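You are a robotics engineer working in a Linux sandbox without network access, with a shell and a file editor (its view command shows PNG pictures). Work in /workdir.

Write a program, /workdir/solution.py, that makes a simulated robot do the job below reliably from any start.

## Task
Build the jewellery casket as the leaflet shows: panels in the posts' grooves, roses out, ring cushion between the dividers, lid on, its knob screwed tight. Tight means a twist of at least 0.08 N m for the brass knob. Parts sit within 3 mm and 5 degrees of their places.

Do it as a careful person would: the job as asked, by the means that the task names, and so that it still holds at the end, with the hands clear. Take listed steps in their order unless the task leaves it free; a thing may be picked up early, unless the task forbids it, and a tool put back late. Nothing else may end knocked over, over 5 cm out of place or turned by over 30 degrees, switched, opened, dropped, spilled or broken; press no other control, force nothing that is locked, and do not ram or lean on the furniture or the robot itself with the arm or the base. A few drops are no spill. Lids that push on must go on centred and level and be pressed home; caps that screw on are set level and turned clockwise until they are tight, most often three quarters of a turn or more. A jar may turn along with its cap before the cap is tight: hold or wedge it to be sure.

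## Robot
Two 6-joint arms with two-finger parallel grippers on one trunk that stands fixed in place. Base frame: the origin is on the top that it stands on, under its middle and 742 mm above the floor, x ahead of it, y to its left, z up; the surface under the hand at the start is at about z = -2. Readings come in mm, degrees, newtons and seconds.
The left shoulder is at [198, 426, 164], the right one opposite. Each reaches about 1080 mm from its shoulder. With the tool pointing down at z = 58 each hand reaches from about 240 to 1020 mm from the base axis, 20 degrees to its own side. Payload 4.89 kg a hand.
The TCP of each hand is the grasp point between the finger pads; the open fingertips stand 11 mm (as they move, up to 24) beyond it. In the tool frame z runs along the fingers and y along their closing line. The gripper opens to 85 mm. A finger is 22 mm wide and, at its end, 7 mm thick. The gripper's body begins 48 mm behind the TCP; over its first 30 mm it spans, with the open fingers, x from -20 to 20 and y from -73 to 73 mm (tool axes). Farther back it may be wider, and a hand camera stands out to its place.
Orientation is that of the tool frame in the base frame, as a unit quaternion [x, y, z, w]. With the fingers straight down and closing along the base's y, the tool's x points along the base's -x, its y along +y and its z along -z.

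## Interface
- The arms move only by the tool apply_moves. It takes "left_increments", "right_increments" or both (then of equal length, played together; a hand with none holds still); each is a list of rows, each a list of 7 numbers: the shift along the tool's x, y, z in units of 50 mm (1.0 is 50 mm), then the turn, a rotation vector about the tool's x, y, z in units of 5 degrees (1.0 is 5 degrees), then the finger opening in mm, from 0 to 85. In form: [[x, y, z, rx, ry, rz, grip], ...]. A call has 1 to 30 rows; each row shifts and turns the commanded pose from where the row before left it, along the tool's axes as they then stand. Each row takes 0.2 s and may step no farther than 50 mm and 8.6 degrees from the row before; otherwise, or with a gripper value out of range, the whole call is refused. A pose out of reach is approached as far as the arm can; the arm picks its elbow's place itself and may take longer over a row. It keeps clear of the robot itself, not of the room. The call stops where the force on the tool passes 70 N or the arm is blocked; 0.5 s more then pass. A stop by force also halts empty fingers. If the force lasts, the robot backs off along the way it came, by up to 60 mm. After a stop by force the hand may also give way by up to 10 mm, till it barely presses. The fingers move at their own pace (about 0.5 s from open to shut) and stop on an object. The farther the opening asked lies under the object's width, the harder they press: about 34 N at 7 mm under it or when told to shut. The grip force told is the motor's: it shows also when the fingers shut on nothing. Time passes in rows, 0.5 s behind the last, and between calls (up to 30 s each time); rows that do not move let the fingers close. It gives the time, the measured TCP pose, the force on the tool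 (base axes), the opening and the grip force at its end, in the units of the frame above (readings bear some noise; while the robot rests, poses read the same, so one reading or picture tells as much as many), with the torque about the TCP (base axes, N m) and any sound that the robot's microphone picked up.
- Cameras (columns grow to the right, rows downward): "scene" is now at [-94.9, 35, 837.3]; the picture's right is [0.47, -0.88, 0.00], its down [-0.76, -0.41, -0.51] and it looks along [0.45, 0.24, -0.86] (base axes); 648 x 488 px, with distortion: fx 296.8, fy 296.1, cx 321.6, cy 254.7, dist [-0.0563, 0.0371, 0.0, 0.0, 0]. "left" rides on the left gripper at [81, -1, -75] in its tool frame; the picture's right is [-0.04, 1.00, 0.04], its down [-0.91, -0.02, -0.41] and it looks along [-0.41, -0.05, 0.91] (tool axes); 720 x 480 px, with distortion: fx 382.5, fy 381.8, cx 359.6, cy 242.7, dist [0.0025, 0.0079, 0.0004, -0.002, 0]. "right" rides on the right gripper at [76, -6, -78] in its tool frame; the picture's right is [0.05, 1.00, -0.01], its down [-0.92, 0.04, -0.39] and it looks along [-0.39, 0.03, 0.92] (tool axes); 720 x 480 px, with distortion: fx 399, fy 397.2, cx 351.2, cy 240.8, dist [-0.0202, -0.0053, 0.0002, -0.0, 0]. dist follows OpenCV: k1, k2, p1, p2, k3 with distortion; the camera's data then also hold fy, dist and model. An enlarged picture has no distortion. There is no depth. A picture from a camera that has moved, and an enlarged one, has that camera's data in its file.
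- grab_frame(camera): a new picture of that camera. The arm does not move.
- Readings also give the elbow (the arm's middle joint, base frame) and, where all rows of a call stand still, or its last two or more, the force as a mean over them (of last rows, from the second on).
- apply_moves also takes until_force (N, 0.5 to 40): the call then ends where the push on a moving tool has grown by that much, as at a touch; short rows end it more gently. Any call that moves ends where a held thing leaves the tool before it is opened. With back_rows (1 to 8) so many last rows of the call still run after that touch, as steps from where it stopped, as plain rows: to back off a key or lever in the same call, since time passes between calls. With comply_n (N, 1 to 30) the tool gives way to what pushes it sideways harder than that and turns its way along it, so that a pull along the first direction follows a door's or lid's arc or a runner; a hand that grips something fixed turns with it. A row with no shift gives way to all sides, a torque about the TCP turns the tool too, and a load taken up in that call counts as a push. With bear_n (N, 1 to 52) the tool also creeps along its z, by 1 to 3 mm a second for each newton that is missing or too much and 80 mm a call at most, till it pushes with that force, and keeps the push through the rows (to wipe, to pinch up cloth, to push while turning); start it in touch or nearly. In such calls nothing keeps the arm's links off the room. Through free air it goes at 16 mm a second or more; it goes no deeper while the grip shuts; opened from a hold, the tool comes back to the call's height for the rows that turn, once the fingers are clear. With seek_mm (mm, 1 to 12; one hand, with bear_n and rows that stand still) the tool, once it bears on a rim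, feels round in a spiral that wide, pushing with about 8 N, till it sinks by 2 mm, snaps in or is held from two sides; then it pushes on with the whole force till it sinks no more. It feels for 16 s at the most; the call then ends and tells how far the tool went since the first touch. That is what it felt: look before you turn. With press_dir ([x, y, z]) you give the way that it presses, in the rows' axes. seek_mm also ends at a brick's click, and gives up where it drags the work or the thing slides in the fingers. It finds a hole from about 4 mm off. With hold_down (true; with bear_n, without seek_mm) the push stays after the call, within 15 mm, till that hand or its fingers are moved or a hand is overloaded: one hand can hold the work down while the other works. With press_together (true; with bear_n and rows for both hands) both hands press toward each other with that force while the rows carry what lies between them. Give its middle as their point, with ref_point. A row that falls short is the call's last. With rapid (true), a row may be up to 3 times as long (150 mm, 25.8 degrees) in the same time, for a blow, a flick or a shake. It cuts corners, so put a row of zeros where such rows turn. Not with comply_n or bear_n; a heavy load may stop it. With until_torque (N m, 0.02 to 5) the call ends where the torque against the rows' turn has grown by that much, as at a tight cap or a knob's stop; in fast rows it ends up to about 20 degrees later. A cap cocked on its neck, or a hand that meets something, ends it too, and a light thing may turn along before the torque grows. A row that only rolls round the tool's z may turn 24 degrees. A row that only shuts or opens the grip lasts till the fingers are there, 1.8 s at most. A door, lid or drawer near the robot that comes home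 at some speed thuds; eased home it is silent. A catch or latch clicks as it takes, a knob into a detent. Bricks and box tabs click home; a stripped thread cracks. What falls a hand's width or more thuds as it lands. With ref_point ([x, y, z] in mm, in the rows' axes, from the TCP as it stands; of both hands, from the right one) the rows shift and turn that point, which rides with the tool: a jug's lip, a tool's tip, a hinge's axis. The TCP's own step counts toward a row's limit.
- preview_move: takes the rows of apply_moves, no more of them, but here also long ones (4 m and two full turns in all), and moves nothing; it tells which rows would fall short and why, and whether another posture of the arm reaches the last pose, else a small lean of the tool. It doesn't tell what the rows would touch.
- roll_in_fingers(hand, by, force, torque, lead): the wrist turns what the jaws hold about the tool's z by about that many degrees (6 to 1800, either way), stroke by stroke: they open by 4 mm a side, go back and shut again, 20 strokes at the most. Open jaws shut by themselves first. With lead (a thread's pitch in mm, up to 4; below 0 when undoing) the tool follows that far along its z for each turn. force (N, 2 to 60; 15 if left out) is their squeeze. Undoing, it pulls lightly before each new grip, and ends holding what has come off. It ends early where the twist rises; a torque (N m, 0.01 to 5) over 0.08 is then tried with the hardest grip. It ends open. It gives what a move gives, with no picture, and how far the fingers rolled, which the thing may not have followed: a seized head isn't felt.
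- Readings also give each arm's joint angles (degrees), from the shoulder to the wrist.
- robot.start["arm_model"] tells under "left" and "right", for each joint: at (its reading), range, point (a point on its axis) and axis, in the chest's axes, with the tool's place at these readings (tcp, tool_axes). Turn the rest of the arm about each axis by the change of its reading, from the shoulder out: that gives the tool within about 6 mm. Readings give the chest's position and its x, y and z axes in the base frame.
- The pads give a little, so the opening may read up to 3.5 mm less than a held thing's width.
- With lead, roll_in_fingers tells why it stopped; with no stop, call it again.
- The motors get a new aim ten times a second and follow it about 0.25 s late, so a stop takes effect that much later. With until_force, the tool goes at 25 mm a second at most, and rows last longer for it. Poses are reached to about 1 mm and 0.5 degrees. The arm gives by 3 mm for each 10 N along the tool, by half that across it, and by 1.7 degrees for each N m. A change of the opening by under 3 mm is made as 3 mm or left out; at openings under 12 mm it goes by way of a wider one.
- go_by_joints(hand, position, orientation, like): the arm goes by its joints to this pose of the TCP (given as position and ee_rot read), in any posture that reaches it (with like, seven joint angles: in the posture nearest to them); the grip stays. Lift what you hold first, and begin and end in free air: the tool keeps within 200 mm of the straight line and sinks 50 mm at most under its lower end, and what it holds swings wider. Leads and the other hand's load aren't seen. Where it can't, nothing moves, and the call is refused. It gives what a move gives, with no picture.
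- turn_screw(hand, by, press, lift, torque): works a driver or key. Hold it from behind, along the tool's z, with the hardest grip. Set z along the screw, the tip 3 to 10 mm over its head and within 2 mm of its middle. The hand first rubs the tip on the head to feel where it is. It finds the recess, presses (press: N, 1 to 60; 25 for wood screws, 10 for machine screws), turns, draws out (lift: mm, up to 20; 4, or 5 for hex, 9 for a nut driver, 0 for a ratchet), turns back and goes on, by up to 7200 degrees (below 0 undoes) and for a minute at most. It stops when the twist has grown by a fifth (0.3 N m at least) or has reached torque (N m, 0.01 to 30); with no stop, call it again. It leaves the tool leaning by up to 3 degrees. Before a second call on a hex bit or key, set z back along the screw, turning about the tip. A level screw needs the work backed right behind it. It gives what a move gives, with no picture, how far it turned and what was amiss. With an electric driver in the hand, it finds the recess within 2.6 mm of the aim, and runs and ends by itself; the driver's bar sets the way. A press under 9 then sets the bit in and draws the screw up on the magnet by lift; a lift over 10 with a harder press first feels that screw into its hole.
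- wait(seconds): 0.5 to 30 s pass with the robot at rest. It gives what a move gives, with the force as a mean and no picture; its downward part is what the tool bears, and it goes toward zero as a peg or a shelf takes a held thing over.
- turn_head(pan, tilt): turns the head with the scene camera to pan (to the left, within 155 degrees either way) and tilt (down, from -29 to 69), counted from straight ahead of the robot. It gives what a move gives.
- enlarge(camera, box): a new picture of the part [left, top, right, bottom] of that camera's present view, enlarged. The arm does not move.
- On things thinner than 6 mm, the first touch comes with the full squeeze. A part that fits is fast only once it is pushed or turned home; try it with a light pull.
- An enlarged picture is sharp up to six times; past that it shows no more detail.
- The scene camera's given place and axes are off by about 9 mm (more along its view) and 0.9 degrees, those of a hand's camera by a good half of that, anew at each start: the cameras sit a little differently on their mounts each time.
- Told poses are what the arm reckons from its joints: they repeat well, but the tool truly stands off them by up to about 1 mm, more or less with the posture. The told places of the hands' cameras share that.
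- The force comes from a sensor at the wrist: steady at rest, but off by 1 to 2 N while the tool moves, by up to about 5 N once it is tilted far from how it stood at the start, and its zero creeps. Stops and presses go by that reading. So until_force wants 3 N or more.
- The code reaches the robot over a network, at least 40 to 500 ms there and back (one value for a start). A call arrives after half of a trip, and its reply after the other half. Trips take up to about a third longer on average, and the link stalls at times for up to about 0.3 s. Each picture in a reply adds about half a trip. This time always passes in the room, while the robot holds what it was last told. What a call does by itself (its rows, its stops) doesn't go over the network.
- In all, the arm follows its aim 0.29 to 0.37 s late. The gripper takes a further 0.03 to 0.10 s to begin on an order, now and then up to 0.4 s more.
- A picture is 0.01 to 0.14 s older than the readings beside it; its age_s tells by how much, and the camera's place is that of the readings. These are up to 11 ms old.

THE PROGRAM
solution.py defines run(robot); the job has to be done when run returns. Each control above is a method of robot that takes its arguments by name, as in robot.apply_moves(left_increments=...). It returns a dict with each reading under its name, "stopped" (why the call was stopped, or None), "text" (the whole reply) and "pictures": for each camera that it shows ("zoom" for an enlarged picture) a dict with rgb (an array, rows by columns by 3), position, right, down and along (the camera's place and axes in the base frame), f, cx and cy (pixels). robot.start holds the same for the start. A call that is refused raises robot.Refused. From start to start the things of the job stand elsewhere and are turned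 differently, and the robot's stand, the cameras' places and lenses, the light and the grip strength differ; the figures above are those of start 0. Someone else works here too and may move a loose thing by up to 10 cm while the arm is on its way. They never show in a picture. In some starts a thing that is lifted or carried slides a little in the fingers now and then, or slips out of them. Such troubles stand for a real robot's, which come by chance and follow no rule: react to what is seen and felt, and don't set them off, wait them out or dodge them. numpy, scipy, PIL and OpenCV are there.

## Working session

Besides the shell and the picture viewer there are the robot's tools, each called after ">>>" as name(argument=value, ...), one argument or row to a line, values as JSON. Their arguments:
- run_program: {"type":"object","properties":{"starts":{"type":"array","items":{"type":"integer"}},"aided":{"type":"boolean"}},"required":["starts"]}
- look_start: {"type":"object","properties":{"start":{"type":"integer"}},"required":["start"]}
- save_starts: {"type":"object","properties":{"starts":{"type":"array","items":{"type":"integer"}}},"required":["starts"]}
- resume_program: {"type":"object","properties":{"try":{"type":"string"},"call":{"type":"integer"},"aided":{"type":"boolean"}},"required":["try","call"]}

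Start 0 reads:
time: 0.0
left_position: [175.9, 816.5, 313.7]
left_ee_rot: [0.001, 1.0, 0.001, 0.001]
left_ft_force: [0.0, 0.0, 0.0]
left_moment: [0.0, 0.0, 0.0]
left_gripper_width: 85.2
left_finger_force: 0.1
left_joint angles: [-92.7, -13.8, 0.0, 106.9, 93.2, 89.9, -92.7]
left_elbow: [72.1, 319.1, 576.9]
right_position: [474.0, 24.0, 290.4]
right_ee_rot: [0.0, 1.0, 0.0, 0.0]
right_ft_force: [0.0, 0.0, 0.0]
right_moment: [0.0, 0.0, 0.0]
right_gripper_width: 85.2
right_finger_force: 0.0
right_joint angles: [34.2, 14.0, 0.0, 82.5, 96.5, 90.0, 34.3]
right_elbow: [140.9, -355.9, 575.9]
chest position: [-0.1, -0.0, 164.0]
chest axes: [[1.0, 0.0, 0.0], [0.0, 1.0, 0.0], [0.0, 0.0, 1.0]]
head pan, tilt: [28.2, 59.4]
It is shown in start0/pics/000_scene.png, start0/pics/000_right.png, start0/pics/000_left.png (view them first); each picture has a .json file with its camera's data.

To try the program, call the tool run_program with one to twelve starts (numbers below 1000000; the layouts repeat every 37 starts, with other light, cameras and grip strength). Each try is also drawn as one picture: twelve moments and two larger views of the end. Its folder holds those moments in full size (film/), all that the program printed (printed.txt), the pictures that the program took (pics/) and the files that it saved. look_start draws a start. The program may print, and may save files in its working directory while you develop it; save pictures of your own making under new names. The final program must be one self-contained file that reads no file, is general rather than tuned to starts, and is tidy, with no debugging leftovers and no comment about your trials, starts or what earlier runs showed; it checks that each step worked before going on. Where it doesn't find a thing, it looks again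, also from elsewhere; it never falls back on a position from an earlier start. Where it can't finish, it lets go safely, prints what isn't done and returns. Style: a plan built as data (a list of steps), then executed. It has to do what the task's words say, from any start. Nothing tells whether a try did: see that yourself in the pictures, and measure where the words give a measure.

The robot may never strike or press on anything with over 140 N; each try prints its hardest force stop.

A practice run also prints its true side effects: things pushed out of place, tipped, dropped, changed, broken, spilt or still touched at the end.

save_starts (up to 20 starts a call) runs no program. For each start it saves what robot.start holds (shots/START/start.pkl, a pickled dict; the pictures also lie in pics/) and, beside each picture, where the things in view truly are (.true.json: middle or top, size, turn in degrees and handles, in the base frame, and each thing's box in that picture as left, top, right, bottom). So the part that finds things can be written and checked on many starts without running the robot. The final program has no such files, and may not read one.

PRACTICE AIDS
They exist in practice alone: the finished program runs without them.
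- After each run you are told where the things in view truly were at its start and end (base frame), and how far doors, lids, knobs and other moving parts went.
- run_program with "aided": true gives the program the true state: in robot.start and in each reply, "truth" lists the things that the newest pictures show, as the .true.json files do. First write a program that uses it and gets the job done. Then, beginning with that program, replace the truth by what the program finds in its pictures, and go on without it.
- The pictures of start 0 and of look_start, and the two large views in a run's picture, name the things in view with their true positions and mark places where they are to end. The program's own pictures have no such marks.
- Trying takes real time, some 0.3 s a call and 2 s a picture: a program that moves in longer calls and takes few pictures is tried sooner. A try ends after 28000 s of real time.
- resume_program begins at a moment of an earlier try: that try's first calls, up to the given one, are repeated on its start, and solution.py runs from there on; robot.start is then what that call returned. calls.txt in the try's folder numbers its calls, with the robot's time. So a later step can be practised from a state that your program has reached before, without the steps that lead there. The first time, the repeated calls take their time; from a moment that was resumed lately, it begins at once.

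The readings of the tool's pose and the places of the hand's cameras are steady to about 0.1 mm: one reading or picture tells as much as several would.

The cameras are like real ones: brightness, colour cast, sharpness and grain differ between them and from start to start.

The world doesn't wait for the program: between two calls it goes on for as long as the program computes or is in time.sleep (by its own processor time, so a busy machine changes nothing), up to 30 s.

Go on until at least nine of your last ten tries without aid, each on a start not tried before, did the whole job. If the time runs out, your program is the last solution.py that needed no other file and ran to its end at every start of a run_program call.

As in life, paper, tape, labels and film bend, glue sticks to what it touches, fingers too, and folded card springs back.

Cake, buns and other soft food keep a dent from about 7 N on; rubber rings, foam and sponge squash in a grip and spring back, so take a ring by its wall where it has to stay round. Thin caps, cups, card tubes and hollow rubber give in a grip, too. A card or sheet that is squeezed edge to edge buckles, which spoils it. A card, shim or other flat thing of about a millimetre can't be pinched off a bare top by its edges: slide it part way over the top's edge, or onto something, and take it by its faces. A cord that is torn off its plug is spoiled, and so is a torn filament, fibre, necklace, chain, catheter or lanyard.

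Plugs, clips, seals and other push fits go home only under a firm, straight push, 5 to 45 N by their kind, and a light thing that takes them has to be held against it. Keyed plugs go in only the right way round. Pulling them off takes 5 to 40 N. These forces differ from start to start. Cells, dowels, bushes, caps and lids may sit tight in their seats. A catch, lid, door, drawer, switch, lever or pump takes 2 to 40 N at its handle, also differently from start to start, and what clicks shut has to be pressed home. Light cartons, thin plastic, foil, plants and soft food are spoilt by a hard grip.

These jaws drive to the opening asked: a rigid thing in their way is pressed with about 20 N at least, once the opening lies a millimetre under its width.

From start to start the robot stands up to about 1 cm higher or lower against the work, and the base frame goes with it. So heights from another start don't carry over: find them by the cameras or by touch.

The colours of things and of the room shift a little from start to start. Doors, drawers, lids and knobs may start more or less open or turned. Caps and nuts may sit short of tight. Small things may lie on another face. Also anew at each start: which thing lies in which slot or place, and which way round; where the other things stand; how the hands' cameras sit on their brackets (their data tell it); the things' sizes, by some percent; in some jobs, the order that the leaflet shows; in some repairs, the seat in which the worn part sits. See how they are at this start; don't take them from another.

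```bash
cd /workdir && ls -laR . | head -50 && cat start0/pics/*.json; nproc; free -g; python3 -c "import sys, numpy, scipy, cv2, PIL; print(sys.version, numpy.__version__, scipy.__version__, cv2.__version__, PIL.__version__)"; pip list 2>/dev/null
```

```text
.:
total 16
drwxr-xr-x  4 agent agent 4096 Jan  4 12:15 .
drwxr-xr-x 22 root  root  4096 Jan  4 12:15 ..
drwxr-xr-x  2 agent agent 4096 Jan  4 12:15 pics
drwxr-xr-x  3 agent agent 4096 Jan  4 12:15 start0

./pics:
total 8
drwxr-xr-x 2 agent agent 4096 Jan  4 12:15 .
drwxr-xr-x 4 agent agent 4096 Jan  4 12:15 ..

./start0:
total 12
drwxr-xr-x 3 agent agent 4096 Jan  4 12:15 .
drwxr-xr-x 4 agent agent 4096 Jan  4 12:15 ..
drwxr-xr-x 2 agent agent 4096 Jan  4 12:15 pics

./start0/pics:
total 1428
drwxr-xr-x 2 agent agent   4096 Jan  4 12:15 .
drwxr-xr-x 3 agent agent   4096 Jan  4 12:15 ..
-rw-r--r-- 1 agent agent    270 Jan  1  1970 000_left.json
-rw-r--r-- 1 agent agent 496874 Jan  1  1970 000_left.png
-rw-r--r-- 1 agent agent    270 Jan  1  1970 000_right.json
-rw-r--r-- 1 agent agent 460994 Jan  1  1970 000_right.png
-rw-r--r-- 1 agent agent    266 Jan  1  1970 000_scene.json
-rw-r--r-- 1 agent agent 477528 Jan  1  1970 000_scene.png
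{"position": [94.4, 814.1, 389.3], "right": [0.0394, 0.9985, -0.0371], "down": [0.9105, -0.0206, 0.413], "along": [0.4117, -0.0501, -0.91], "f": 382.5, "cx": 359.6, "cy": 242.7, "fy": 381.8, "dist": [0.0025, 0.0079, 0.0004, -0.002, 0], "model": "radial", "age_s": 0.038}{"position": [399.2, 18.0, 368.1], "right": [-0.0507, 0.9986, 0.0138], "down": [0.9215, 0.0414, 0.3862], "along": [0.3851, 0.0322, -0.9223], "f": 399.0, "cx": 351.2, "cy": 240.8, "fy": 397.2, "dist": [-0.0202, -0.0053, 0.0002, -0.0, 0], "model": "radial", "age_s": 0.03}{"position": [-94.9, 35.0, 837.3], "right": [0.4727, -0.8812, 0.0], "down": [-0.7582, -0.4067, -0.5096], "along": [0.4491, 0.2409, -0.8604], "f": 296.8, "cx": 321.6, "cy": 254.7, "fy": 296.1, "dist": [-0.0563, 0.0371, 0.0, 0.0, 0], "model": "radial", "age_s": 0.042}2
               total        used        free      shared  buff/cache   available
Mem:               3           0           3           0           0           3
Swap:              0           0           0
3.13.15 (main, Aug  5 2026, 12:25:43) [GCC 15.3.0] 2.3.5 1.16.1 4.12.0 12.3.0
```

View /workdir/start0/pics/000_scene.png

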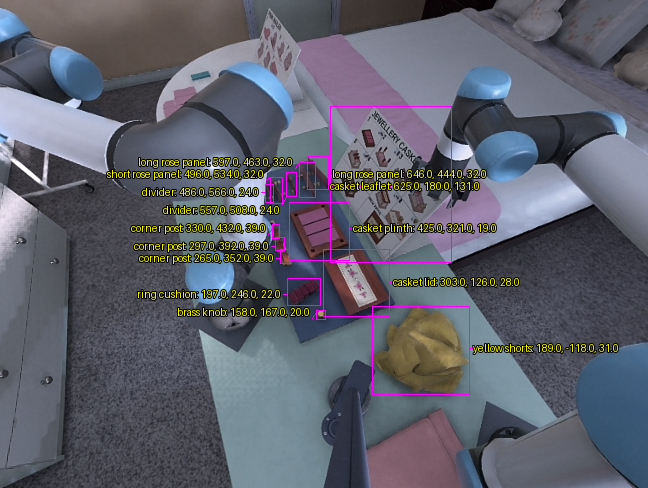

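View /workdir/start0/pics/000_right.png

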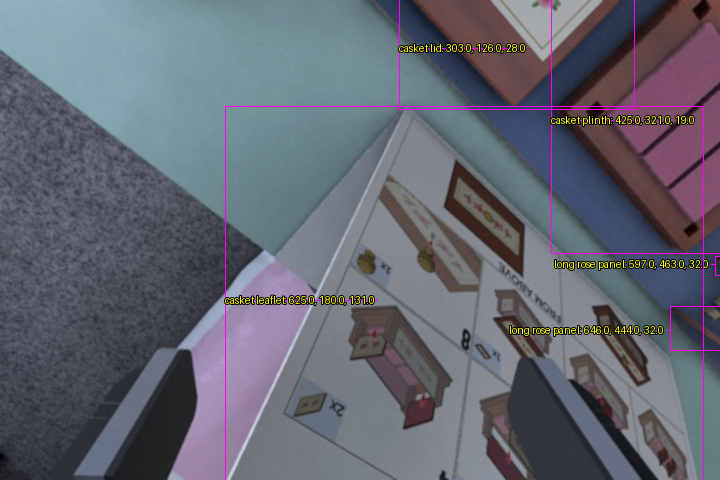

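View /workdir/start0/pics/000_left.png

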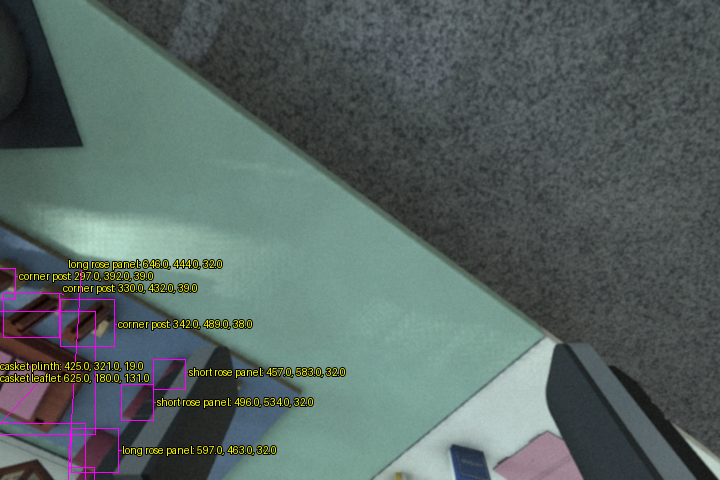

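>>> save_starts(
  starts=[0,1,2,3,4,5,6,7,8,9,10,11,12,13,14,15,16,17,18,19],
)

```text
shots/0: start.pkl, pics/000_scene.true.json, pics/000_right.true.json, pics/000_left.true.json
start 1: the simulator could not run this start; take another
shots/2: start.pkl, pics/000_scene.true.json, pics/000_right.true.json, pics/000_left.true.json
shots/3: start.pkl, pics/000_scene.true.json, pics/000_right.true.json, pics/000_left.true.json
shots/4: start.pkl, pics/000_scene.true.json, pics/000_right.true.json, pics/000_left.true.json
shots/5: start.pkl, pics/000_scene.true.json, pics/000_right.true.json, pics/000_left.true.json
shots/6: start.pkl, pics/000_scene.true.json, pics/000_right.true.json, pics/000_left.true.json
shots/7: start.pkl, pics/000_scene.true.json, pics/000_right.true.json, pics/000_left.true.json
shots/8: start.pkl, pics/000_scene.true.json, pics/000_right.true.json, pics/000_left.true.json
shots/9: start.pkl, pics/000_scene.true.json, pics/000_right.true.json, pics/000_left.true.json
shots/10: start.pkl, pics/000_scene.true.json, pics/000_right.true.json, pics/000_left.true.json
shots/11: start.pkl, pics/000_scene.true.json, pics/000_right.true.json, pics/000_left.true.json
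shots/12: start.pkl, pics/000_scene.true.json, pics/000_right.true.json, pics/000_left.true.json
shots/13: start.pkl, pics/000_scene.true.json, pics/000_right.true.json, pics/000_left.true.json
shots/14: start.pkl, pics/000_scene.true.json, pics/000_right.true.json, pics/000_left.true.json
shots/15: start.pkl, pics/000_scene.true.json, pics/000_right.true.json, pics/000_left.true.json
shots/16: start.pkl, pics/000_scene.true.json, pics/000_right.true.json, pics/000_left.true.json
shots/17: start.pkl, pics/000_scene.true.json, pics/000_right.true.json, pics/000_left.true.json
shots/18: start.pkl, pics/000_scene.true.json, pics/000_right.true.json, pics/000_left.true.json
shots/19: start.pkl, pics/000_scene.true.json, pics/000_right.true.json, pics/000_left.true.json
```

>>> save_starts(
  starts=[20,21,22,23,24,25,26,27,28,29,30,31,32,33,34,35,36,38],
)

```text
shots/20: start.pkl, pics/000_scene.true.json, pics/000_right.true.json, pics/000_left.true.json
shots/21: start.pkl, pics/000_scene.true.json, pics/000_right.true.json, pics/000_left.true.json
shots/22: start.pkl, pics/000_scene.true.json, pics/000_right.true.json, pics/000_left.true.json
shots/23: start.pkl, pics/000_scene.true.json, pics/000_right.true.json, pics/000_left.true.json
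shots/24: start.pkl, pics/000_scene.true.json, pics/000_right.true.json, pics/000_left.true.json
shots/25: start.pkl, pics/000_scene.true.json, pics/000_right.true.json, pics/000_left.true.json
shots/26: start.pkl, pics/000_scene.true.json, pics/000_right.true.json, pics/000_left.true.json
shots/27: start.pkl, pics/000_scene.true.json, pics/000_right.true.json, pics/000_left.true.json
shots/28: start.pkl, pics/000_scene.true.json, pics/000_right.true.json, pics/000_left.true.json
shots/29: start.pkl, pics/000_scene.true.json, pics/000_right.true.json, pics/000_left.true.json
shots/30: start.pkl, pics/000_scene.true.json, pics/000_right.true.json, pics/000_left.true.json
shots/31: start.pkl, pics/000_scene.true.json, pics/000_right.true.json, pics/000_left.true.json
shots/32: start.pkl, pics/000_scene.true.json, pics/000_right.true.json, pics/000_left.true.json
shots/33: start.pkl, pics/000_scene.true.json, pics/000_right.true.json, pics/000_left.true.json
shots/34: start.pkl, pics/000_scene.true.json, pics/000_right.true.json, pics/000_left.true.json
shots/35: start.pkl, pics/000_scene.true.json, pics/000_right.true.json, pics/000_left.true.json
shots/36: start.pkl, pics/000_scene.true.json, pics/000_right.true.json, pics/000_left.true.json
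shots/38: start.pkl, pics/000_scene.true.json, pics/000_right.true.json, pics/000_left.true.json
```

```bash
cd /workdir && ls shots/0 shots/0/pics && cat shots/0/pics/*.true.json; python3 -c "
import pickle
d=pickle.load(open('shots/0/start.pkl','rb'))
for k,v in d.items():
    if k=='pictures':
        for c,p in v.items():
            print(c,{a:(b if a!='rgb' else b.shape) for a,b in p.items()})
    else: print(k,repr(v))
"
```

```text
shots/0:
pics
start.pkl

shots/0/pics:
000_left.json
000_left.png
000_left.true.json
000_right.json
000_right.png
000_right.true.json
000_scene.json
000_scene.png
000_scene.true.json
{"time_s": 0.0, "things": [{"name": "corner post", "centre": [342.0, 489.0, 38.0], "size": [18.0, 18.0, 62.0], "yaw": 52.0, "tilt": 0, "foot_top_z": [7.0, 69.0], "box": [60, 299, 114, 346]}, {"name": "corner post", "centre": [330.0, 432.0, 39.0], "size": [18.0, 18.0, 62.0], "yaw": 60.0, "tilt": 0, "foot_top_z": [8.0, 70.0], "box": [3, 293, 59, 337]}, {"name": "corner post", "centre": [297.0, 392.0, 39.0], "size": [18.0, 18.0, 62.0], "yaw": -129.0, "tilt": 0, "foot_top_z": [8.0, 70.0], "box": [-10, 268, 15, 299]}, {"name": "corner post", "centre": [265.0, 352.0, 39.0], "size": [18.0, 18.0, 62.0], "yaw": -30.0, "tilt": 0, "foot_top_z": [8.0, 70.0]}, {"name": "long rose panel", "centre": [597.0, 463.0, 32.0], "size": [148.0, 4.0, 49.0], "yaw": 50.0, "tilt": 0, "foot_top_z": [7.0, 56.0], "box": [71, 428, 118, 472]}, {"name": "long rose panel", "centre": [646.0, 444.0, 32.0], "size": [148.0, 4.0, 49.0], "yaw": 61.0, "tilt": 0, "foot_top_z": [7.0, 56.0], "box": [68, 467, 94, 489]}, {"name": "short rose panel", "centre": [496.0, 534.0, 32.0], "size": [93.0, 4.0, 49.0], "yaw": 55.0, "tilt": 0, "foot_top_z": [7.0, 56.0], "box": [121, 384, 153, 420]}, {"name": "short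 rose panel", "centre": [457.0, 583.0, 32.0], "size": [93.0, 4.0, 49.0], "yaw": 51.0, "tilt": 0, "foot_top_z": [7.0, 56.0], "box": [153, 359, 185, 389]}, {"name": "divider", "centre": [557.0, 508.0, 24.0], "size": [97.0, 4.0, 34.0], "yaw": 51.0, "tilt": 0, "foot_top_z": [7.0, 41.0]}, {"name": "divider", "centre": [486.0, 566.0, 24.0], "size": [97.0, 4.0, 34.0], "yaw": 51.0, "tilt": 0, "foot_top_z": [7.0, 41.0]}, {"name": "ring cushion", "centre": [197.0, 246.0, 22.0], "size": [37.0, 95.0, 30.0], "yaw": 62.0, "tilt": 0, "foot_top_z": [7.0, 37.0]}, {"name": "casket lid", "centre": [303.0, 126.0, 28.0], "size": [191.0, 135.0, 22.0], "yaw": 51.0, "tilt": 0, "foot_top_z": [17.0, 39.0]}, {"name": "brass knob", "centre": [158.0, 167.0, 20.0], "size": [24.0, 24.0, 26.0], "yaw": 116.0, "tilt": 0, "foot_top_z": [7.0, 33.0]}, {"name": "casket leaflet", "centre": [625.0, 180.0, 131.0], "size": [420.0, 193.0, 265.0], "yaw": -128.0, "tilt": 0, "foot_top_z": [-2.0, 264.0], "box": [-13, 423, 85, 491]}, {"name": "casket plinth", "centre": [425.0, 321.0, 19.0], "size": [199.0, 143.0, 24.0], "yaw": -129.0, "tilt": 0, "foot_top_z": [7.0, 31.0], "box": [-12, 311, 95, 434]}, {"name": "yellow shorts", "centre": [189.0, -118.0, 31.0], "corners": [[284.0, -215.0, 5.0], [312.0, -66.0, 9.0], [118.0, -14.0, -1.0], [133.0, -228.0, 0.0]], "top_z": 121.0, "own_corners": [[149.0, -153.0, -1.0], [244.0, -224.0, 0.0], [323.0, -148.0, 2.0], [224.0, -33.0, 1.0]], "lies_open": 0.18, "neck": [260.0, -155.0, 0.0]}]}{"time_s": 0.0, "things": [{"name": "corner post", "centre": [342.0, 489.0, 38.0], "size": [18.0, 18.0, 62.0], "yaw": 52.0, "tilt": 0, "foot_top_z": [7.0, 69.0]}, {"name": "corner post", "centre": [330.0, 432.0, 39.0], "size": [18.0, 18.0, 62.0], "yaw": 60.0, "tilt": 0, "foot_top_z": [8.0, 70.0]},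 {"name": "corner post", "centre": [297.0, 392.0, 39.0], "size": [18.0, 18.0, 62.0], "yaw": -129.0, "tilt": 0, "foot_top_z": [8.0, 70.0]}, {"name": "corner post", "centre": [265.0, 352.0, 39.0], "size": [18.0, 18.0, 62.0], "yaw": -30.0, "tilt": 0, "foot_top_z": [8.0, 70.0]}, {"name": "long rose panel", "centre": [597.0, 463.0, 32.0], "size": [148.0, 4.0, 49.0], "yaw": 50.0, "tilt": 0, "foot_top_z": [7.0, 56.0], "box": [715, 256, 729, 275]}, {"name": "long rose panel", "centre": [646.0, 444.0, 32.0], "size": [148.0, 4.0, 49.0], "yaw": 61.0, "tilt": 0, "foot_top_z": [7.0, 56.0], "box": [670, 306, 728, 350]}, {"name": "short rose panel", "centre": [496.0, 534.0, 32.0], "size": [93.0, 4.0, 49.0], "yaw": 55.0, "tilt": 0, "foot_top_z": [7.0, 56.0]}, {"name": "short rose panel", "centre": [457.0, 583.0, 32.0], "size": [93.0, 4.0, 49.0], "yaw": 51.0, "tilt": 0, "foot_top_z": [7.0, 56.0]}, {"name": "divider", "centre": [557.0, 508.0, 24.0], "size": [97.0, 4.0, 34.0], "yaw": 51.0, "tilt": 0, "foot_top_z": [7.0, 41.0]}, {"name": "divider", "centre": [486.0, 566.0, 24.0], "size": [97.0, 4.0, 34.0], "yaw": 51.0, "tilt": 0, "foot_top_z": [7.0, 41.0]}, {"name": "ring cushion", "centre": [197.0, 246.0, 22.0], "size": [37.0, 95.0, 30.0], "yaw": 62.0, "tilt": 0, "foot_top_z": [7.0, 37.0]}, {"name": "casket lid", "centre": [303.0, 126.0, 28.0], "size": [191.0, 135.0, 22.0], "yaw": 51.0, "tilt": 0, "foot_top_z": [17.0, 39.0], "box": [399, -14, 634, 109]}, {"name": "brass knob", "centre": [158.0, 167.0, 20.0], "size": [24.0, 24.0, 26.0], "yaw": 116.0, "tilt": 0, "foot_top_z": [7.0, 33.0]}, {"name": "casket leaflet", "centre": [625.0, 180.0, 131.0], "size": [420.0, 193.0, 265.0], "yaw": -128.0, "tilt": 0, "foot_top_z": [-2.0, 264.0], "box": [225, 106, 703, 496]}, {"name": "casket plinth", "centre":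 [425.0, 321.0, 19.0], "size": [199.0, 143.0, 24.0], "yaw": -129.0, "tilt": 0, "foot_top_z": [7.0, 31.0], "box": [551, -13, 729, 253]}, {"name": "yellow shorts", "centre": [189.0, -118.0, 31.0], "corners": [[284.0, -215.0, 5.0], [312.0, -66.0, 9.0], [118.0, -14.0, -1.0], [133.0, -228.0, 0.0]], "top_z": 121.0, "own_corners": [[149.0, -153.0, -1.0], [244.0, -224.0, 0.0], [323.0, -148.0, 2.0], [224.0, -33.0, 1.0]], "lies_open": 0.18, "neck": [260.0, -155.0, 0.0]}]}{"time_s": 0.0, "things": [{"name": "corner post", "centre": [342.0, 489.0, 38.0], "size": [18.0, 18.0, 62.0], "yaw": 52.0, "tilt": 0, "foot_top_z": [7.0, 69.0]}, {"name": "corner post", "centre": [330.0, 432.0, 39.0], "size": [18.0, 18.0, 62.0], "yaw": 60.0, "tilt": 0, "foot_top_z": [8.0, 70.0], "box": [272, 224, 279, 238]}, {"name": "corner post", "centre": [297.0, 392.0, 39.0], "size": [18.0, 18.0, 62.0], "yaw": -129.0, "tilt": 0, "foot_top_z": [8.0, 70.0], "box": [275, 237, 284, 250]}, {"name": "corner post", "centre": [265.0, 352.0, 39.0], "size": [18.0, 18.0, 62.0], "yaw": -30.0, "tilt": 0, "foot_top_z": [8.0, 70.0], "box": [280, 249, 289, 263]}, {"name": "long rose panel", "centre": [597.0, 463.0, 32.0], "size": [148.0, 4.0, 49.0], "yaw": 50.0, "tilt": 0, "foot_top_z": [7.0, 56.0], "box": [299, 162, 315, 197]}, {"name": "long rose panel", "centre": [646.0, 444.0, 32.0], "size": [148.0, 4.0, 49.0], "yaw": 61.0, "tilt": 0, "foot_top_z": [7.0, 56.0], "box": [307, 156, 328, 189]}, {"name": "short rose panel", "centre": [496.0, 534.0, 32.0], "size": [93.0, 4.0, 49.0], "yaw": 55.0, "tilt": 0, "foot_top_z": [7.0, 56.0], "box": [270, 177, 282, 203]}, {"name": "short rose panel", "centre": [457.0, 583.0, 32.0], "size": [93.0, 4.0, 49.0], "yaw": 51.0, "tilt": 0, "foot_top_z": [7.0, 56.0]}, {"name": "divider", "centre":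 [557.0, 508.0, 24.0], "size": [97.0, 4.0, 34.0], "yaw": 51.0, "tilt": 0, "foot_top_z": [7.0, 41.0], "box": [286, 172, 296, 196]}, {"name": "divider", "centre": [486.0, 566.0, 24.0], "size": [97.0, 4.0, 34.0], "yaw": 51.0, "tilt": 0, "foot_top_z": [7.0, 41.0], "box": [265, 184, 273, 202]}, {"name": "ring cushion", "centre": [197.0, 246.0, 22.0], "size": [37.0, 95.0, 30.0], "yaw": 62.0, "tilt": 0, "foot_top_z": [7.0, 37.0], "box": [287, 278, 320, 305]}, {"name": "casket lid", "centre": [303.0, 126.0, 28.0], "size": [191.0, 135.0, 22.0], "yaw": 51.0, "tilt": 0, "foot_top_z": [17.0, 39.0], "box": [323, 249, 389, 316]}, {"name": "brass knob", "centre": [158.0, 167.0, 20.0], "size": [24.0, 24.0, 26.0], "yaw": 116.0, "tilt": 0, "foot_top_z": [7.0, 33.0], "box": [316, 310, 325, 319]}, {"name": "casket leaflet", "centre": [625.0, 180.0, 131.0], "size": [420.0, 193.0, 265.0], "yaw": -128.0, "tilt": 0, "foot_top_z": [-2.0, 264.0], "box": [330, 106, 451, 262]}, {"name": "casket plinth", "centre": [425.0, 321.0, 19.0], "size": [199.0, 143.0, 24.0], "yaw": -129.0, "tilt": 0, "foot_top_z": [7.0, 31.0], "box": [289, 202, 349, 260]}, {"name": "yellow shorts", "centre": [189.0, -118.0, 31.0], "corners": [[284.0, -215.0, 5.0], [312.0, -66.0, 9.0], [118.0, -14.0, -1.0], [133.0, -228.0, 0.0]], "top_z": 121.0, "own_corners": [[149.0, -153.0, -1.0], [244.0, -224.0, 0.0], [323.0, -148.0, 2.0], [224.0, -33.0, 1.0]], "lies_open": 0.18, "neck": [260.0, -155.0, 0.0], "box": [372, 306, 469, 394]}]}stopped None
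text 'time: 0.0\nleft_position: [175.9, 816.5, 313.7]\nleft_ee_rot: [0.001, 1.0, 0.001, 0.001]\nleft_ft_force: [0.0, 0.0, 0.0]\nleft_moment: [0.0, 0.0, 0.0]\nleft_gripper_width: 85.2\nleft_finger_force: 0.1\nleft_joint angles: [-92.7, -13.8, 0.0, 106.9, 93.2, 89.9, -92.7]\nleft_elbow: [72.1, 319.1, 576.9]\nright_position: [474.0, 24.0, 290.4]\nright_ee_rot: [0.0, 1.0, 0.0, 0.0]\nright_ft_force: [0.0, 0.0, 0.0]\nright_moment: [0.0, 0.0, 0.0]\nright_gripper_width: 85.2\nright_finger_force: 0.0\nright_joint angles: [34.2, 14.0, 0.0, 82.5, 96.5, 90.0, 34.3]\nright_elbow: [140.9, -355.9, 575.9]\nchest position: [-0.1, -0.0, 164.0]\nchest axes: [[1.0, 0.0, 0.0], [0.0, 1.0, 0.0], [0.0, 0.0, 1.0]]\nhead pan, tilt: [28.2, 59.4]'
time 0.0
left_position [175.9, 816.5, 313.7]
left_ee_rot [0.001, 1.0, 0.001, 0.001]
left_ft_force [0.0, 0.0, 0.0]
left_moment [0.0, 0.0, 0.0]
left_gripper_width 85.2
left_finger_force 0.1
left_joint angles [-92.7, -13.8, 0.0, 106.9, 93.2, 89.9, -92.7]
left_elbow [72.1, 319.1, 576.9]
right_position [474.0, 24.0, 290.4]
right_ee_rot [0.0, 1.0, 0.0, 0.0]
right_ft_force [0.0, 0.0, 0.0]
right_moment [0.0, 0.0, 0.0]
right_gripper_width 85.2
right_finger_force 0.0
right_joint angles [34.2, 14.0, 0.0, 82.5, 96.5, 90.0, 34.3]
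right_elbow [140.9, -355.9, 575.9]
chest position [-0.1, -0.0, 164.0]
chest axes [[1.0, 0.0, 0.0], [0.0, 1.0, 0.0], [0.0, 0.0, 1.0]]
head pan, tilt [28.2, 59.4]
scene {'position': array([-94.9,  35. , 837.3]), 'right': array([ 0.4727, -0.8812,  0.    ]), 'down': array([-0.7582, -0.4067, -0.5096]), 'along': array([ 0.4491,  0.2409, -0.8604]), 'f': 296.8, 'cx': 321.6, 'cy': 254.7, 'fy': 296.1, 'dist': array([-0.0563,  0.0371,  0.    ,  0.    ,  0.    ]), 'model': 'radial', 'age_s': 0.042, 'rgb': (488, 648, 3)}
right {'position': array([399.2,  18. , 368.1]), 'right': array([-0.0507,  0.9986,  0.0138]), 'down': array([0.9215, 0.0414, 0.3862]), 'along': array([ 0.3851,  0.0322, -0.9223]), 'f': 399.0, 'cx': 351.2, 'cy': 240.8, 'fy': 397.2, 'dist': array([-0.0202, -0.0053,  0.0002, -0.    ,  0.    ]), 'model': 'radial', 'age_s': 0.03, 'rgb': (480, 720, 3)}
left {'position': array([ 94.4, 814.1, 389.3]), 'right': array([ 0.0394,  0.9985, -0.0371]), 'down': array([ 0.9105, -0.0206,  0.413 ]), 'along': array([ 0.4117, -0.0501, -0.91  ]), 'f': 382.5, 'cx': 359.6, 'cy': 242.7, 'fy': 381.8, 'dist': array([ 0.0025,  0.0079,  0.0004, -0.002 ,  0.    ]), 'model': 'radial', 'age_s': 0.038, 'rgb': (480, 720, 3)}
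arm_model {'left': {'at': [-92.67, -13.75, 0.0, 106.86, 93.17, 89.94, -92.72], 'range': [[-170.0, 170.0], [-95.0, 112.0], [0.0, 0.0], [2.0, 164.0], [-66.0, 273.0], [-170.0, 170.0], [-175.0, 175.0]], 'point': [[60.0, 420.0, 0.0], [197.9, 426.4, 0.0], [197.9, 426.4, 0.0], [71.7, 319.4, 412.9], [53.5, 710.4, 391.6], [180.3, 716.3, 391.6], [175.8, 816.3, 291.7]], 'axis': [[0.0, 0.0, -1.0], [-0.9989, -0.0465, 0.0], [0.0, 0.0, 0.0], [-0.9989, -0.0465, 0.0], [0.9989, 0.0465, 0.0], [-0.0465, 0.9989, 0.001], [-0.001, -0.001, 1.0]], 'slides': [False, False, False, False, False, False, False], 'tcp': [175.9, 816.4, 149.6], 'tool_axes': [[-1.0, 0.0009, -0.001], [0.0009, 1.0, 0.001], [0.001, 0.001, -1.0]]}, 'right': {'at': [34.25, 13.98, 0.0, 82.48, 96.46, 90.0, 34.26], 'range': [[-170.0, 170.0], [-95.0, 112.0], [0.0, 0.0], [2.0, 164.0], [-66.0, 273.0], [-170.0, 170.0], [-175.0, 175.0]], 'point': [[60.0, -420.0, 0.0], [-17.7, -305.9, 0.0], [-17.7, -305.9, 0.0], [140.9, -356.4, 412.4], [462.9, -137.2, 368.3], [391.5, -32.2, 368.3], [474.1, 24.0, 268.4]], 'axis': [[0.0, 0.0, 1.0], [-0.5628, 0.8266, 0.0], [0.0, 0.0, 0.0], [-0.5628, 0.8266, 0.0], [0.5628, -0.8266, 0.0], [-0.8266, -0.5628, -0.0001], [0.0001, 0.0, -1.0]], 'slides': [False, False, False, False, False, False, False], 'tcp': [474.1, 24.0, 126.3], 'tool_axes': [[-1.0, 0.0002, -0.0001], [0.0002, 1.0, 0.0], [0.0001, 0.0, -1.0]]}}
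```

```bash
cd /workdir && cat > /tmp/sum.py <<'E'
import json,pickle,os,numpy as np
for s in sorted(map(int,os.listdir('shots'))):
    d=pickle.load(open(f'shots/{s}/start.pkl','rb'))
    t=json.load(open(f'shots/{s}/pics/000_scene.true.json'))['things']
    print('==',s,d['left_position'],d['right_position'],d['head pan, tilt'],d['pictures']['scene']['position'], d['chest position'])
    if s in (2,3,4,5):
      for x in t:
        print('   ',x['name'],x.get('centre'),x.get('size'),x.get('yaw'),x.get('tilt'),x.get('foot_top_z'))
    else:
      print('    ',[ (x['name'][7:10],x['centre'],x['yaw']) for x in t if x['name'] in('casket plinth','casket leaflet')], [x['name'] for x in t if not any(k in x['name'] for k in ('casket','post','panel','divider','cushion','knob'))], len(t), [x['name'] for x in t if x.get('tilt',0)>2])
E
python3 /tmp/sum.py
```

```text
== 0 [175.9, 816.5, 313.7] [474.0, 24.0, 290.4] [28.2, 59.4] [-94.9  35.  837.3] [-0.1, -0.0, 164.0]
     [('lea', [625.0, 180.0, 131.0], -128.0), ('pli', [425.0, 321.0, 19.0], -129.0)] ['yellow shorts'] 16 []
== 2 [316.1, 789.0, 255.1] [383.2, 63.5, 315.4] [22.5, 57.9] [-90.   29.  839.2] [-0.1, 0.0, 164.0]
    corner post [410.0, 531.0, 37.0] [17.0, 17.0, 58.0] -133.0 0 [8.0, 67.0]
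    corner post [345.0, 414.0, 38.0] [17.0, 17.0, 58.0] -133.0 0 [9.0, 68.0]
    corner post [312.0, 378.0, 38.0] [17.0, 17.0, 58.0] 47.0 0 [9.0, 68.0]
    corner post [234.0, 300.0, 37.0] [17.0, 17.0, 58.0] 41.0 0 [8.0, 67.0]
    long rose panel [596.0, 442.0, 32.0] [140.0, 4.0, 47.0] 47.0 0 [8.0, 55.0]
    long rose panel [627.0, 413.0, 32.0] [140.0, 4.0, 47.0] 47.0 0 [8.0, 55.0]
    short rose panel [469.0, 560.0, 32.0] [88.0, 4.0, 47.0] 11.0 0 [8.0, 55.0]
    short rose panel [501.0, 531.0, 32.0] [88.0, 4.0, 47.0] 47.0 0 [8.0, 55.0]
    divider [532.0, 501.0, 24.0] [92.0, 4.0, 32.0] 47.0 0 [8.0, 40.0]
    divider [569.0, 456.0, 24.0] [92.0, 4.0, 32.0] 47.0 0 [8.0, 40.0]
    ring cushion [191.0, 256.0, 22.0] [35.0, 90.0, 28.0] -110.0 0 [8.0, 36.0]
    casket lid [300.0, 134.0, 28.0] [181.0, 128.0, 21.0] 39.0 0 [18.0, 38.0]
    brass knob [157.0, 184.0, 21.0] [23.0, 23.0, 24.0] 36.0 0 [8.0, 33.0]
    casket leaflet [648.0, 197.0, 132.0] [420.0, 193.0, 265.0] -132.0 0 [0.0, 265.0]
    casket plinth [428.0, 303.0, 20.0] [188.0, 135.0, 23.0] -133.0 0 [8.0, 31.0]
    yellow shorts [165.0, -122.0, 33.0] None None None None
== 3 [306.3, 778.7, 258.1] [472.8, 45.4, 251.5] [26.8, 57.7] [-92.1  34.3 839.5] [0.1, 0.2, 164.1]
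    corner post [415.0, 496.0, 36.0] [17.0, 17.0, 58.0] -41.0 0 [7.0, 65.0]
    corner post [333.0, 401.0, 37.0] [17.0, 17.0, 58.0] -134.0 0 [8.0, 66.0]
    corner post [299.0, 366.0, 37.0] [17.0, 17.0, 58.0] -134.0 0 [8.0, 66.0]
    corner post [265.0, 331.0, 37.0] [17.0, 17.0, 58.0] -134.0 0 [8.0, 66.0]
    long rose panel [583.0, 424.0, 30.0] [140.0, 4.0, 46.0] -134.0 0 [7.0, 53.0]
    long rose panel [614.0, 393.0, 30.0] [140.0, 4.0, 46.0] 46.0 0 [7.0, 53.0]
    short rose panel [491.0, 514.0, 30.0] [88.0, 4.0, 46.0] 74.0 0 [7.0, 53.0]
    short rose panel [552.0, 454.0, 30.0] [88.0, 4.0, 46.0] 46.0 0 [7.0, 53.0]
    divider [460.0, 544.0, 23.0] [92.0, 4.0, 32.0] 46.0 0 [7.0, 39.0]
    divider [538.0, 474.0, 23.0] [92.0, 4.0, 32.0] 55.0 0 [7.0, 39.0]
    ring cushion [181.0, 254.0, 21.0] [35.0, 90.0, 28.0] -39.0 0 [7.0, 35.0]
    casket lid [285.0, 122.0, 26.0] [180.0, 128.0, 21.0] 53.0 0 [16.0, 37.0]
    brass knob [160.0, 165.0, 19.0] [22.0, 22.0, 24.0] -69.0 0 [7.0, 31.0]
    casket leaflet [558.0, 104.0, 131.0] [420.0, 193.0, 265.0] -135.0 0 [-2.0, 264.0]
    casket plinth [413.0, 288.0, 18.0] [188.0, 135.0, 22.0] -134.0 0 [7.0, 29.0]
    blue work board [386.0, 315.0, 9.0] [638.0, 291.0, 21.0] -134.0 0 [-2.0, 19.0]
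== 4 [290.1, 765.7, 309.1] [470.3, 64.4, 269.1] [23.3, 61.9] [-95.2  27.9 834.1] [-0.0, -0.2, 164.1]
    corner post [333.0, 437.0, 35.0] [17.0, 17.0, 58.0] 43.0 0 [6.0, 64.0]
    corner post [248.0, 346.0, 35.0] [17.0, 17.0, 58.0] 140.0 0 [6.0, 64.0]
    corner post [215.0, 316.0, 35.0] [17.0, 17.0, 58.0] 140.0 0 [6.0, 64.0]
    corner post [172.0, 268.0, 35.0] [17.0, 17.0, 58.0] -151.0 0 [6.0, 64.0]
    long rose panel [528.0, 355.0, 29.0] [139.0, 4.0, 46.0] 43.0 0 [6.0, 52.0]
    long rose panel [575.0, 312.0, 29.0] [139.0, 4.0, 46.0] 53.0 0 [6.0, 52.0]
    short rose panel [499.0, 386.0, 29.0] [87.0, 4.0, 46.0] -175.0 0 [6.0, 52.0]
    short rose panel [441.0, 449.0, 29.0] [87.0, 4.0, 46.0] 80.0 0 [6.0, 52.0]
    divider [412.0, 481.0, 22.0] [91.0, 4.0, 32.0] 43.0 0 [6.0, 38.0]
    divider [470.0, 418.0, 22.0] [91.0, 4.0, 32.0] 43.0 0 [6.0, 38.0]
    ring cushion [152.0, 173.0, 20.0] [35.0, 90.0, 28.0] 76.0 0 [6.0, 34.0]
    casket lid [222.0, 72.0, 26.0] [179.0, 127.0, 21.0] 40.0 0 [16.0, 36.0]
    brass knob [52.0, 144.0, 18.0] [22.0, 22.0, 24.0] -178.0 0 [6.0, 30.0]
    casket leaflet [481.0, 24.0, 130.0] [420.0, 193.0, 265.0] -135.0 0 [-2.0, 263.0]
    casket plinth [352.0, 229.0, 17.0] [186.0, 134.0, 22.0] -137.0 0 [6.0, 29.0]
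    blue work board [326.0, 257.0, 8.0] [634.0, 289.0, 21.0] -137.0 0 [-2.0, 18.0]
== 5 [287.9, 764.9, 250.8] [466.1, 88.4, 269.5] [20.9, 57.6] [-88.8  27.2 839.6] [-0.0, 0.1, 163.8]
    corner post [415.0, 459.0, 36.0] [17.0, 17.0, 58.0] -139.0 0 [7.0, 65.0]
    corner post [378.0, 427.0, 36.0] [17.0, 17.0, 58.0] -139.0 0 [7.0, 65.0]
    corner post [331.0, 416.0, 35.0] [17.0, 17.0, 58.0] 128.0 0 [6.0, 64.0]
    corner post [301.0, 313.0, 35.0] [17.0, 17.0, 58.0] -103.0 0 [6.0, 64.0]
    long rose panel [627.0, 405.0, 29.0] [139.0, 4.0, 46.0] 46.0 0 [6.0, 52.0]
    long rose panel [656.0, 399.0, 29.0] [139.0, 4.0, 46.0] 41.0 0 [6.0, 52.0]
    short rose panel [543.0, 528.0, 29.0] [87.0, 4.0, 46.0] -139.0 0 [6.0, 52.0]
    short rose panel [540.0, 557.0, 29.0] [87.0, 4.0, 46.0] -144.0 0 [6.0, 52.0]
    divider [600.0, 463.0, 22.0] [91.0, 4.0, 32.0] -138.0 0 [6.0, 38.0]
    divider [571.0, 495.0, 22.0] [91.0, 4.0, 32.0] -139.0 0 [6.0, 38.0]
    ring cushion [216.0, 283.0, 20.0] [34.0, 89.0, 28.0] -77.0 0 [6.0, 34.0]
    casket lid [315.0, 141.0, 26.0] [179.0, 127.0, 20.0] -79.0 0 [16.0, 36.0]
    brass knob [143.0, 209.0, 18.0] [22.0, 22.0, 24.0] 38.0 0 [6.0, 30.0]
    casket leaflet [636.0, 146.0, 130.0] [420.0, 193.0, 265.0] -138.0 0 [-2.0, 263.0]
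    casket plinth [449.0, 310.0, 17.0] [186.0, 134.0, 22.0] -139.0 0 [6.0, 29.0]
    blue work board [425.0, 338.0, 8.0] [633.0, 289.0, 20.0] -139.0 0 [-2.0, 18.0]
== 6 [512.9, 595.4, 302.1] [653.3, -282.3, 271.7] [22.0, 60.3] [-92.7  27.3 836.1] [0.0, 0.3, 164.1]
     [('lea', [545.0, 64.0, 128.0], -129.0)] ['hair slide box', 'earring box'] 16 []
== 7 [473.0, 540.9, 255.3] [384.3, 56.9, 289.1] [23.0, 52.5] [-84.1  32.2 846.7] [0.1, 0.1, 164.0]
     [('pli', [491.0, 281.0, 18.0], -136.0), ('lea', [671.0, 136.0, 131.0], -134.0)] ['blue work board'] 16 ['corner post']
== 8 [306.5, 778.4, 259.2] [384.4, 58.3, 330.8] [23.9, 61.3] [-94.8  29.  834.9] [-0.0, 0.2, 164.0]
     [('lea', [518.0, 53.0, 132.0], -135.0), ('pli', [351.0, 222.0, 19.0], -139.0)] ['blue work board'] 16 []
== 9 [362.9, 470.8, 258.4] [385.9, 43.9, 328.9] [15.0, 59.4] [-88.6  19.1 837.3] [0.1, -0.1, 164.0]
     [('lea', [568.0, 45.0, 130.0], -142.0), ('pli', [434.0, 239.0, 18.0], -140.0)] ['blue work board'] 16 []
== 10 [392.8, 488.1, 348.6] [469.0, 70.7, 248.8] [13.8, 60.5] [-89.6  17.3 835.9] [-0.1, 0.1, 164.1]
     [('lea', [565.0, 50.0, 128.0], -140.0), ('pli', [426.0, 232.0, 16.0], -140.0)] ['blue work board'] 16 []
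== 11 [318.4, 790.8, 295.8] [474.0, 28.7, 293.6] [35.8, 62.0] [-103.    41.2  833.9] [-0.1, -0.1, 164.0]
     [('lea', [607.0, 108.0, 130.0], -136.0), ('pli', [422.0, 264.0, 17.0], -137.0)] ['blue work board'] 16 ['corner post']
== 12 [405.3, 462.0, 283.5] [472.5, 45.7, 260.9] [32.9, 61.9] [-100.8   38.3  834.1] [0.0, -0.0, 164.0]
     [('lea', [617.0, 88.0, 123.0], -135.0), ('pli', [423.0, 224.0, 10.0], -135.0)] ['blue work board'] 16 []
== 13 [293.0, 767.5, 323.3] [471.4, 55.4, 253.3] [19.7, 58.1] [-88.9  25.5 839. ] [-0.1, 0.1, 164.0]
     [('lea', [610.0, 107.0, 126.0], -133.0), ('pli', [442.0, 269.0, 13.0], -135.0)] ['blue work board'] 16 []
== 14 [166.0, 806.0, 333.6] [468.2, 76.5, 257.4] [25.6, 57.8] [-91.5  32.8 839.3] [-0.2, 0.0, 164.0]
     [('lea', [576.0, 117.0, 124.0], -136.0), ('pli', [416.0, 285.0, 12.0], -136.0)] ['blue work board'] 16 []
== 15 [454.8, 613.9, 298.0] [474.1, 28.1, 319.6] [33.3, 53.5] [-92.1  44.6 845.3] [0.0, 0.1, 164.0]
     [('lea', [606.0, 74.0, 130.0], -137.0), ('pli', [444.0, 238.0, 18.0], -138.0)] ['blue work board'] 16 []
== 16 [307.3, 780.5, 331.8] [474.7, 13.0, 298.9] [26.9, 59.5] [-94.2  33.3 837.2] [0.1, 0.2, 164.0]
     [('lea', [568.0, 53.0, 124.0], -138.0), ('pli', [421.0, 237.0, 12.0], -139.0)] ['blue work board'] 16 []
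== 17 [317.6, 790.3, 264.1] [471.2, 57.7, 261.1] [32.6, 48.8] [-87.2  46.6 852. ] [0.1, 0.0, 164.1]
     [('lea', [630.0, 124.0, 123.0], -133.0), ('pli', [490.0, 307.0, 11.0], -133.0)] ['blue work board'] 16 ['casket lid']
== 18 [368.0, 505.2, 328.6] [465.7, 92.8, 321.6] [20.0, 58.3] [-89.2  25.8 838.7] [0.1, -0.0, 164.1]
     [('lea', [587.0, 56.0, 129.0], -135.0), ('pli', [447.0, 246.0, 16.0], -136.0)] ['blue work board'] 16 []
== 19 [511.1, 558.3, 332.0] [467.6, 82.2, 335.7] [34.5, 50.9] [-90.6  47.8 849. ] [0.2, 0.1, 163.9]
     [('lea', [630.0, 95.0, 132.0], -136.0), ('pli', [440.0, 242.0, 19.0], -138.0)] ['blue work board'] 16 []
== 20 [381.5, 495.9, 275.4] [387.1, 33.6, 322.3] [26.4, 61.3] [-96.1  31.8 834.9] [0.1, 0.1, 164.1]
     [('lea', [564.0, 134.0, 132.0], -130.0), ('pli', [375.0, 256.0, 19.0], -129.0)] ['blue work board'] 16 ['corner post']
== 21 [309.2, 781.6, 259.2] [474.1, 31.0, 259.3] [20.3, 61.5] [-93.4  24.6 834.7] [-0.1, -0.3, 163.9]
     [('lea', [463.0, -6.0, 127.0], -131.0), ('pli', [366.0, 240.0, 14.0], -134.0)] ['earring box', 'blue work board'] 16 []
== 22 [423.5, 446.6, 324.7] [384.2, 55.3, 315.6] [27.2, 58.5] [-92.7  34.4 837.6] [-0.0, 0.0, 164.1]
     [('lea', [579.0, 48.0, 126.0], -136.0), ('pli', [442.0, 250.0, 14.0], -137.0)] ['blue work board'] 16 ['casket lid']
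== 23 [161.8, 802.3, 244.2] [474.6, 9.5, 293.2] [39.9, 58.4] [-102.3   48.2  838.5] [0.2, -0.1, 163.9]
     [('lea', [598.0, 143.0, 126.0], -134.0), ('pli', [416.0, 297.0, 14.0], -130.0)] ['yellow shorts'] 16 []
== 24 [301.5, 775.0, 307.0] [474.3, 6.9, 254.8] [28.4, 60.6] [-96.6  34.4 835.7] [-0.1, 0.0, 164.0]
     [('lea', [574.0, 85.0, 124.0], -135.0), ('pli', [432.0, 292.0, 12.0], -135.0)] ['blue work board', 'yellow shorts'] 16 []
== 25 [437.2, 589.2, 277.2] [384.6, 54.6, 347.8] [15.0, 58.2] [-87.2  19.5 838.8] [-0.1, -0.3, 163.8]
     [('lea', [621.0, 103.0, 123.0], -139.0), ('pli', [445.0, 252.0, 10.0], -138.0)] ['blue work board'] 16 []
== 26 [426.6, 621.2, 285.6] [470.5, 60.3, 263.8] [31.0, 51.8] [-88.7  42.8 847.6] [-0.0, 0.1, 163.9]
     [('lea', [606.0, 71.0, 131.0], -140.0), ('pli', [455.0, 250.0, 18.0], -137.0)] ['blue work board'] 16 ['corner post']
== 27 [301.1, 774.9, 321.3] [384.2, 57.7, 315.8] [28.6, 59.6] [-95.5  35.2 836.9] [0.1, -0.0, 164.1]
     [('lea', [617.0, 122.0, 126.0], -133.0), ('pli', [424.0, 269.0, 13.0], -135.0)] ['blue work board'] 16 []
== 28 [467.1, 574.5, 323.9] [465.4, 91.7, 301.8] [22.8, 60.0] [-92.7  28.3 836.5] [0.1, 0.1, 163.8]
     [('lea', [572.0, 70.0, 125.0], -129.0), ('pli', [399.0, 237.0, 12.0], -131.0)] ['blue work board'] 16 ['corner post']
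== 29 [307.2, 779.2, 275.6] [387.7, 21.3, 350.5] [22.8, 59.4] [-91.9  28.6 837.2] [-0.1, 0.0, 163.9]
     [('lea', [513.0, 33.0, 125.0], -130.0), ('pli', [399.0, 283.0, 13.0], -130.0)] ['earring box'] 16 []
== 30 [515.5, 595.8, 261.5] [384.7, 56.7, 329.8] [23.0, 47.3] [-79.   34.3 854.3] [0.1, -0.0, 164.1]
     [('lea', [606.0, 134.0, 124.0], -133.0), ('pli', [441.0, 299.0, 12.0], -131.0)] ['blue work board'] 16 []
== 31 [413.8, 500.2, 293.6] [473.5, 25.1, 257.8] [25.9, 58.3] [-92.3  32.8 838.7] [0.1, -0.1, 164.0]
     [('lea', [573.0, 92.0, 123.0], -132.0), ('pli', [418.0, 292.0, 11.0], -132.0)] ['blue work board', 'yellow shorts'] 16 []
== 32 [149.5, 793.1, 317.6] [473.7, 35.0, 270.8] [18.6, 60.9] [-91.9  23.  835.4] [0.1, 0.1, 163.9]
     [('lea', [566.0, 130.0, 126.0], -134.0), ('pli', [393.0, 291.0, 14.0], -132.0)] ['blue work board'] 16 []
== 33 [350.7, 893.5, 345.6] [471.3, 56.8, 284.7] [19.7, 57.4] [-88.   25.8 840. ] [0.1, -0.0, 163.9]
     [('lea', [620.0, 152.0, 125.0], -134.0), ('pli', [464.0, 324.0, 13.0], -134.0)] ['yellow shorts'] 16 []
== 34 [358.1, 527.7, 354.6] [388.3, 20.7, 327.0] [23.1, 58.1] [-90.5  29.6 838.9] [0.0, -0.0, 163.9]
     [('lea', [539.0, 9.0, 132.0], -141.0), ('pli', [437.0, 242.0, 20.0], -140.0)] ['blue work board'] 16 []
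== 35 [316.2, 788.7, 326.1] [469.9, 68.3, 275.6] [16.5, 58.5] [-88.1  21.4 838.4] [0.0, 0.1, 164.0]
     [('lea', [594.0, 63.0, 131.0], -140.0), ('pli', [445.0, 244.0, 19.0], -140.0)] ['blue work board'] 16 []
== 36 [315.7, 787.6, 350.2] [386.6, 29.1, 333.9] [28.9, 58.4] [-94.2  36.4 838.6] [0.1, -0.1, 164.0]
     [('lea', [605.0, 121.0, 128.0], -132.0), ('pli', [427.0, 271.0, 17.0], -133.0)] ['yellow shorts'] 16 ['casket lid']
== 38 [287.3, 764.3, 247.5] [473.5, 31.0, 296.6] [42.3, 65.4] [-111.5   44.2  830. ] [0.2, -0.0, 163.9]
     [('lea', [487.0, 86.0, 127.0], -133.0)] ['earring box', 'hair slide box'] 16 []
```

```bash
cd /workdir && mkdir -p tools view && cat > tools/mont.py <<'E'
import pickle,sys,cv2,numpy as np
ss=list(map(int,sys.argv[2:]))
ims=[]
for s in ss:
    d=pickle.load(open(f'shots/{s}/start.pkl','rb'))
    im=d['pictures']['scene']['rgb'][:,:,::-1].copy()
    cv2.putText(im,str(s),(10,30),0,1,(0,255,255),2)
    ims.append(im)
rows=[np.hstack(ims[i:i+3]) for i in range(0,len(ims),3)]
cv2.imwrite(sys.argv[1],np.vstack(rows))
E
python3 tools/mont.py view/m1.png 2 3 4 5 6 7 8 9 10
```

```text
(no output)
```

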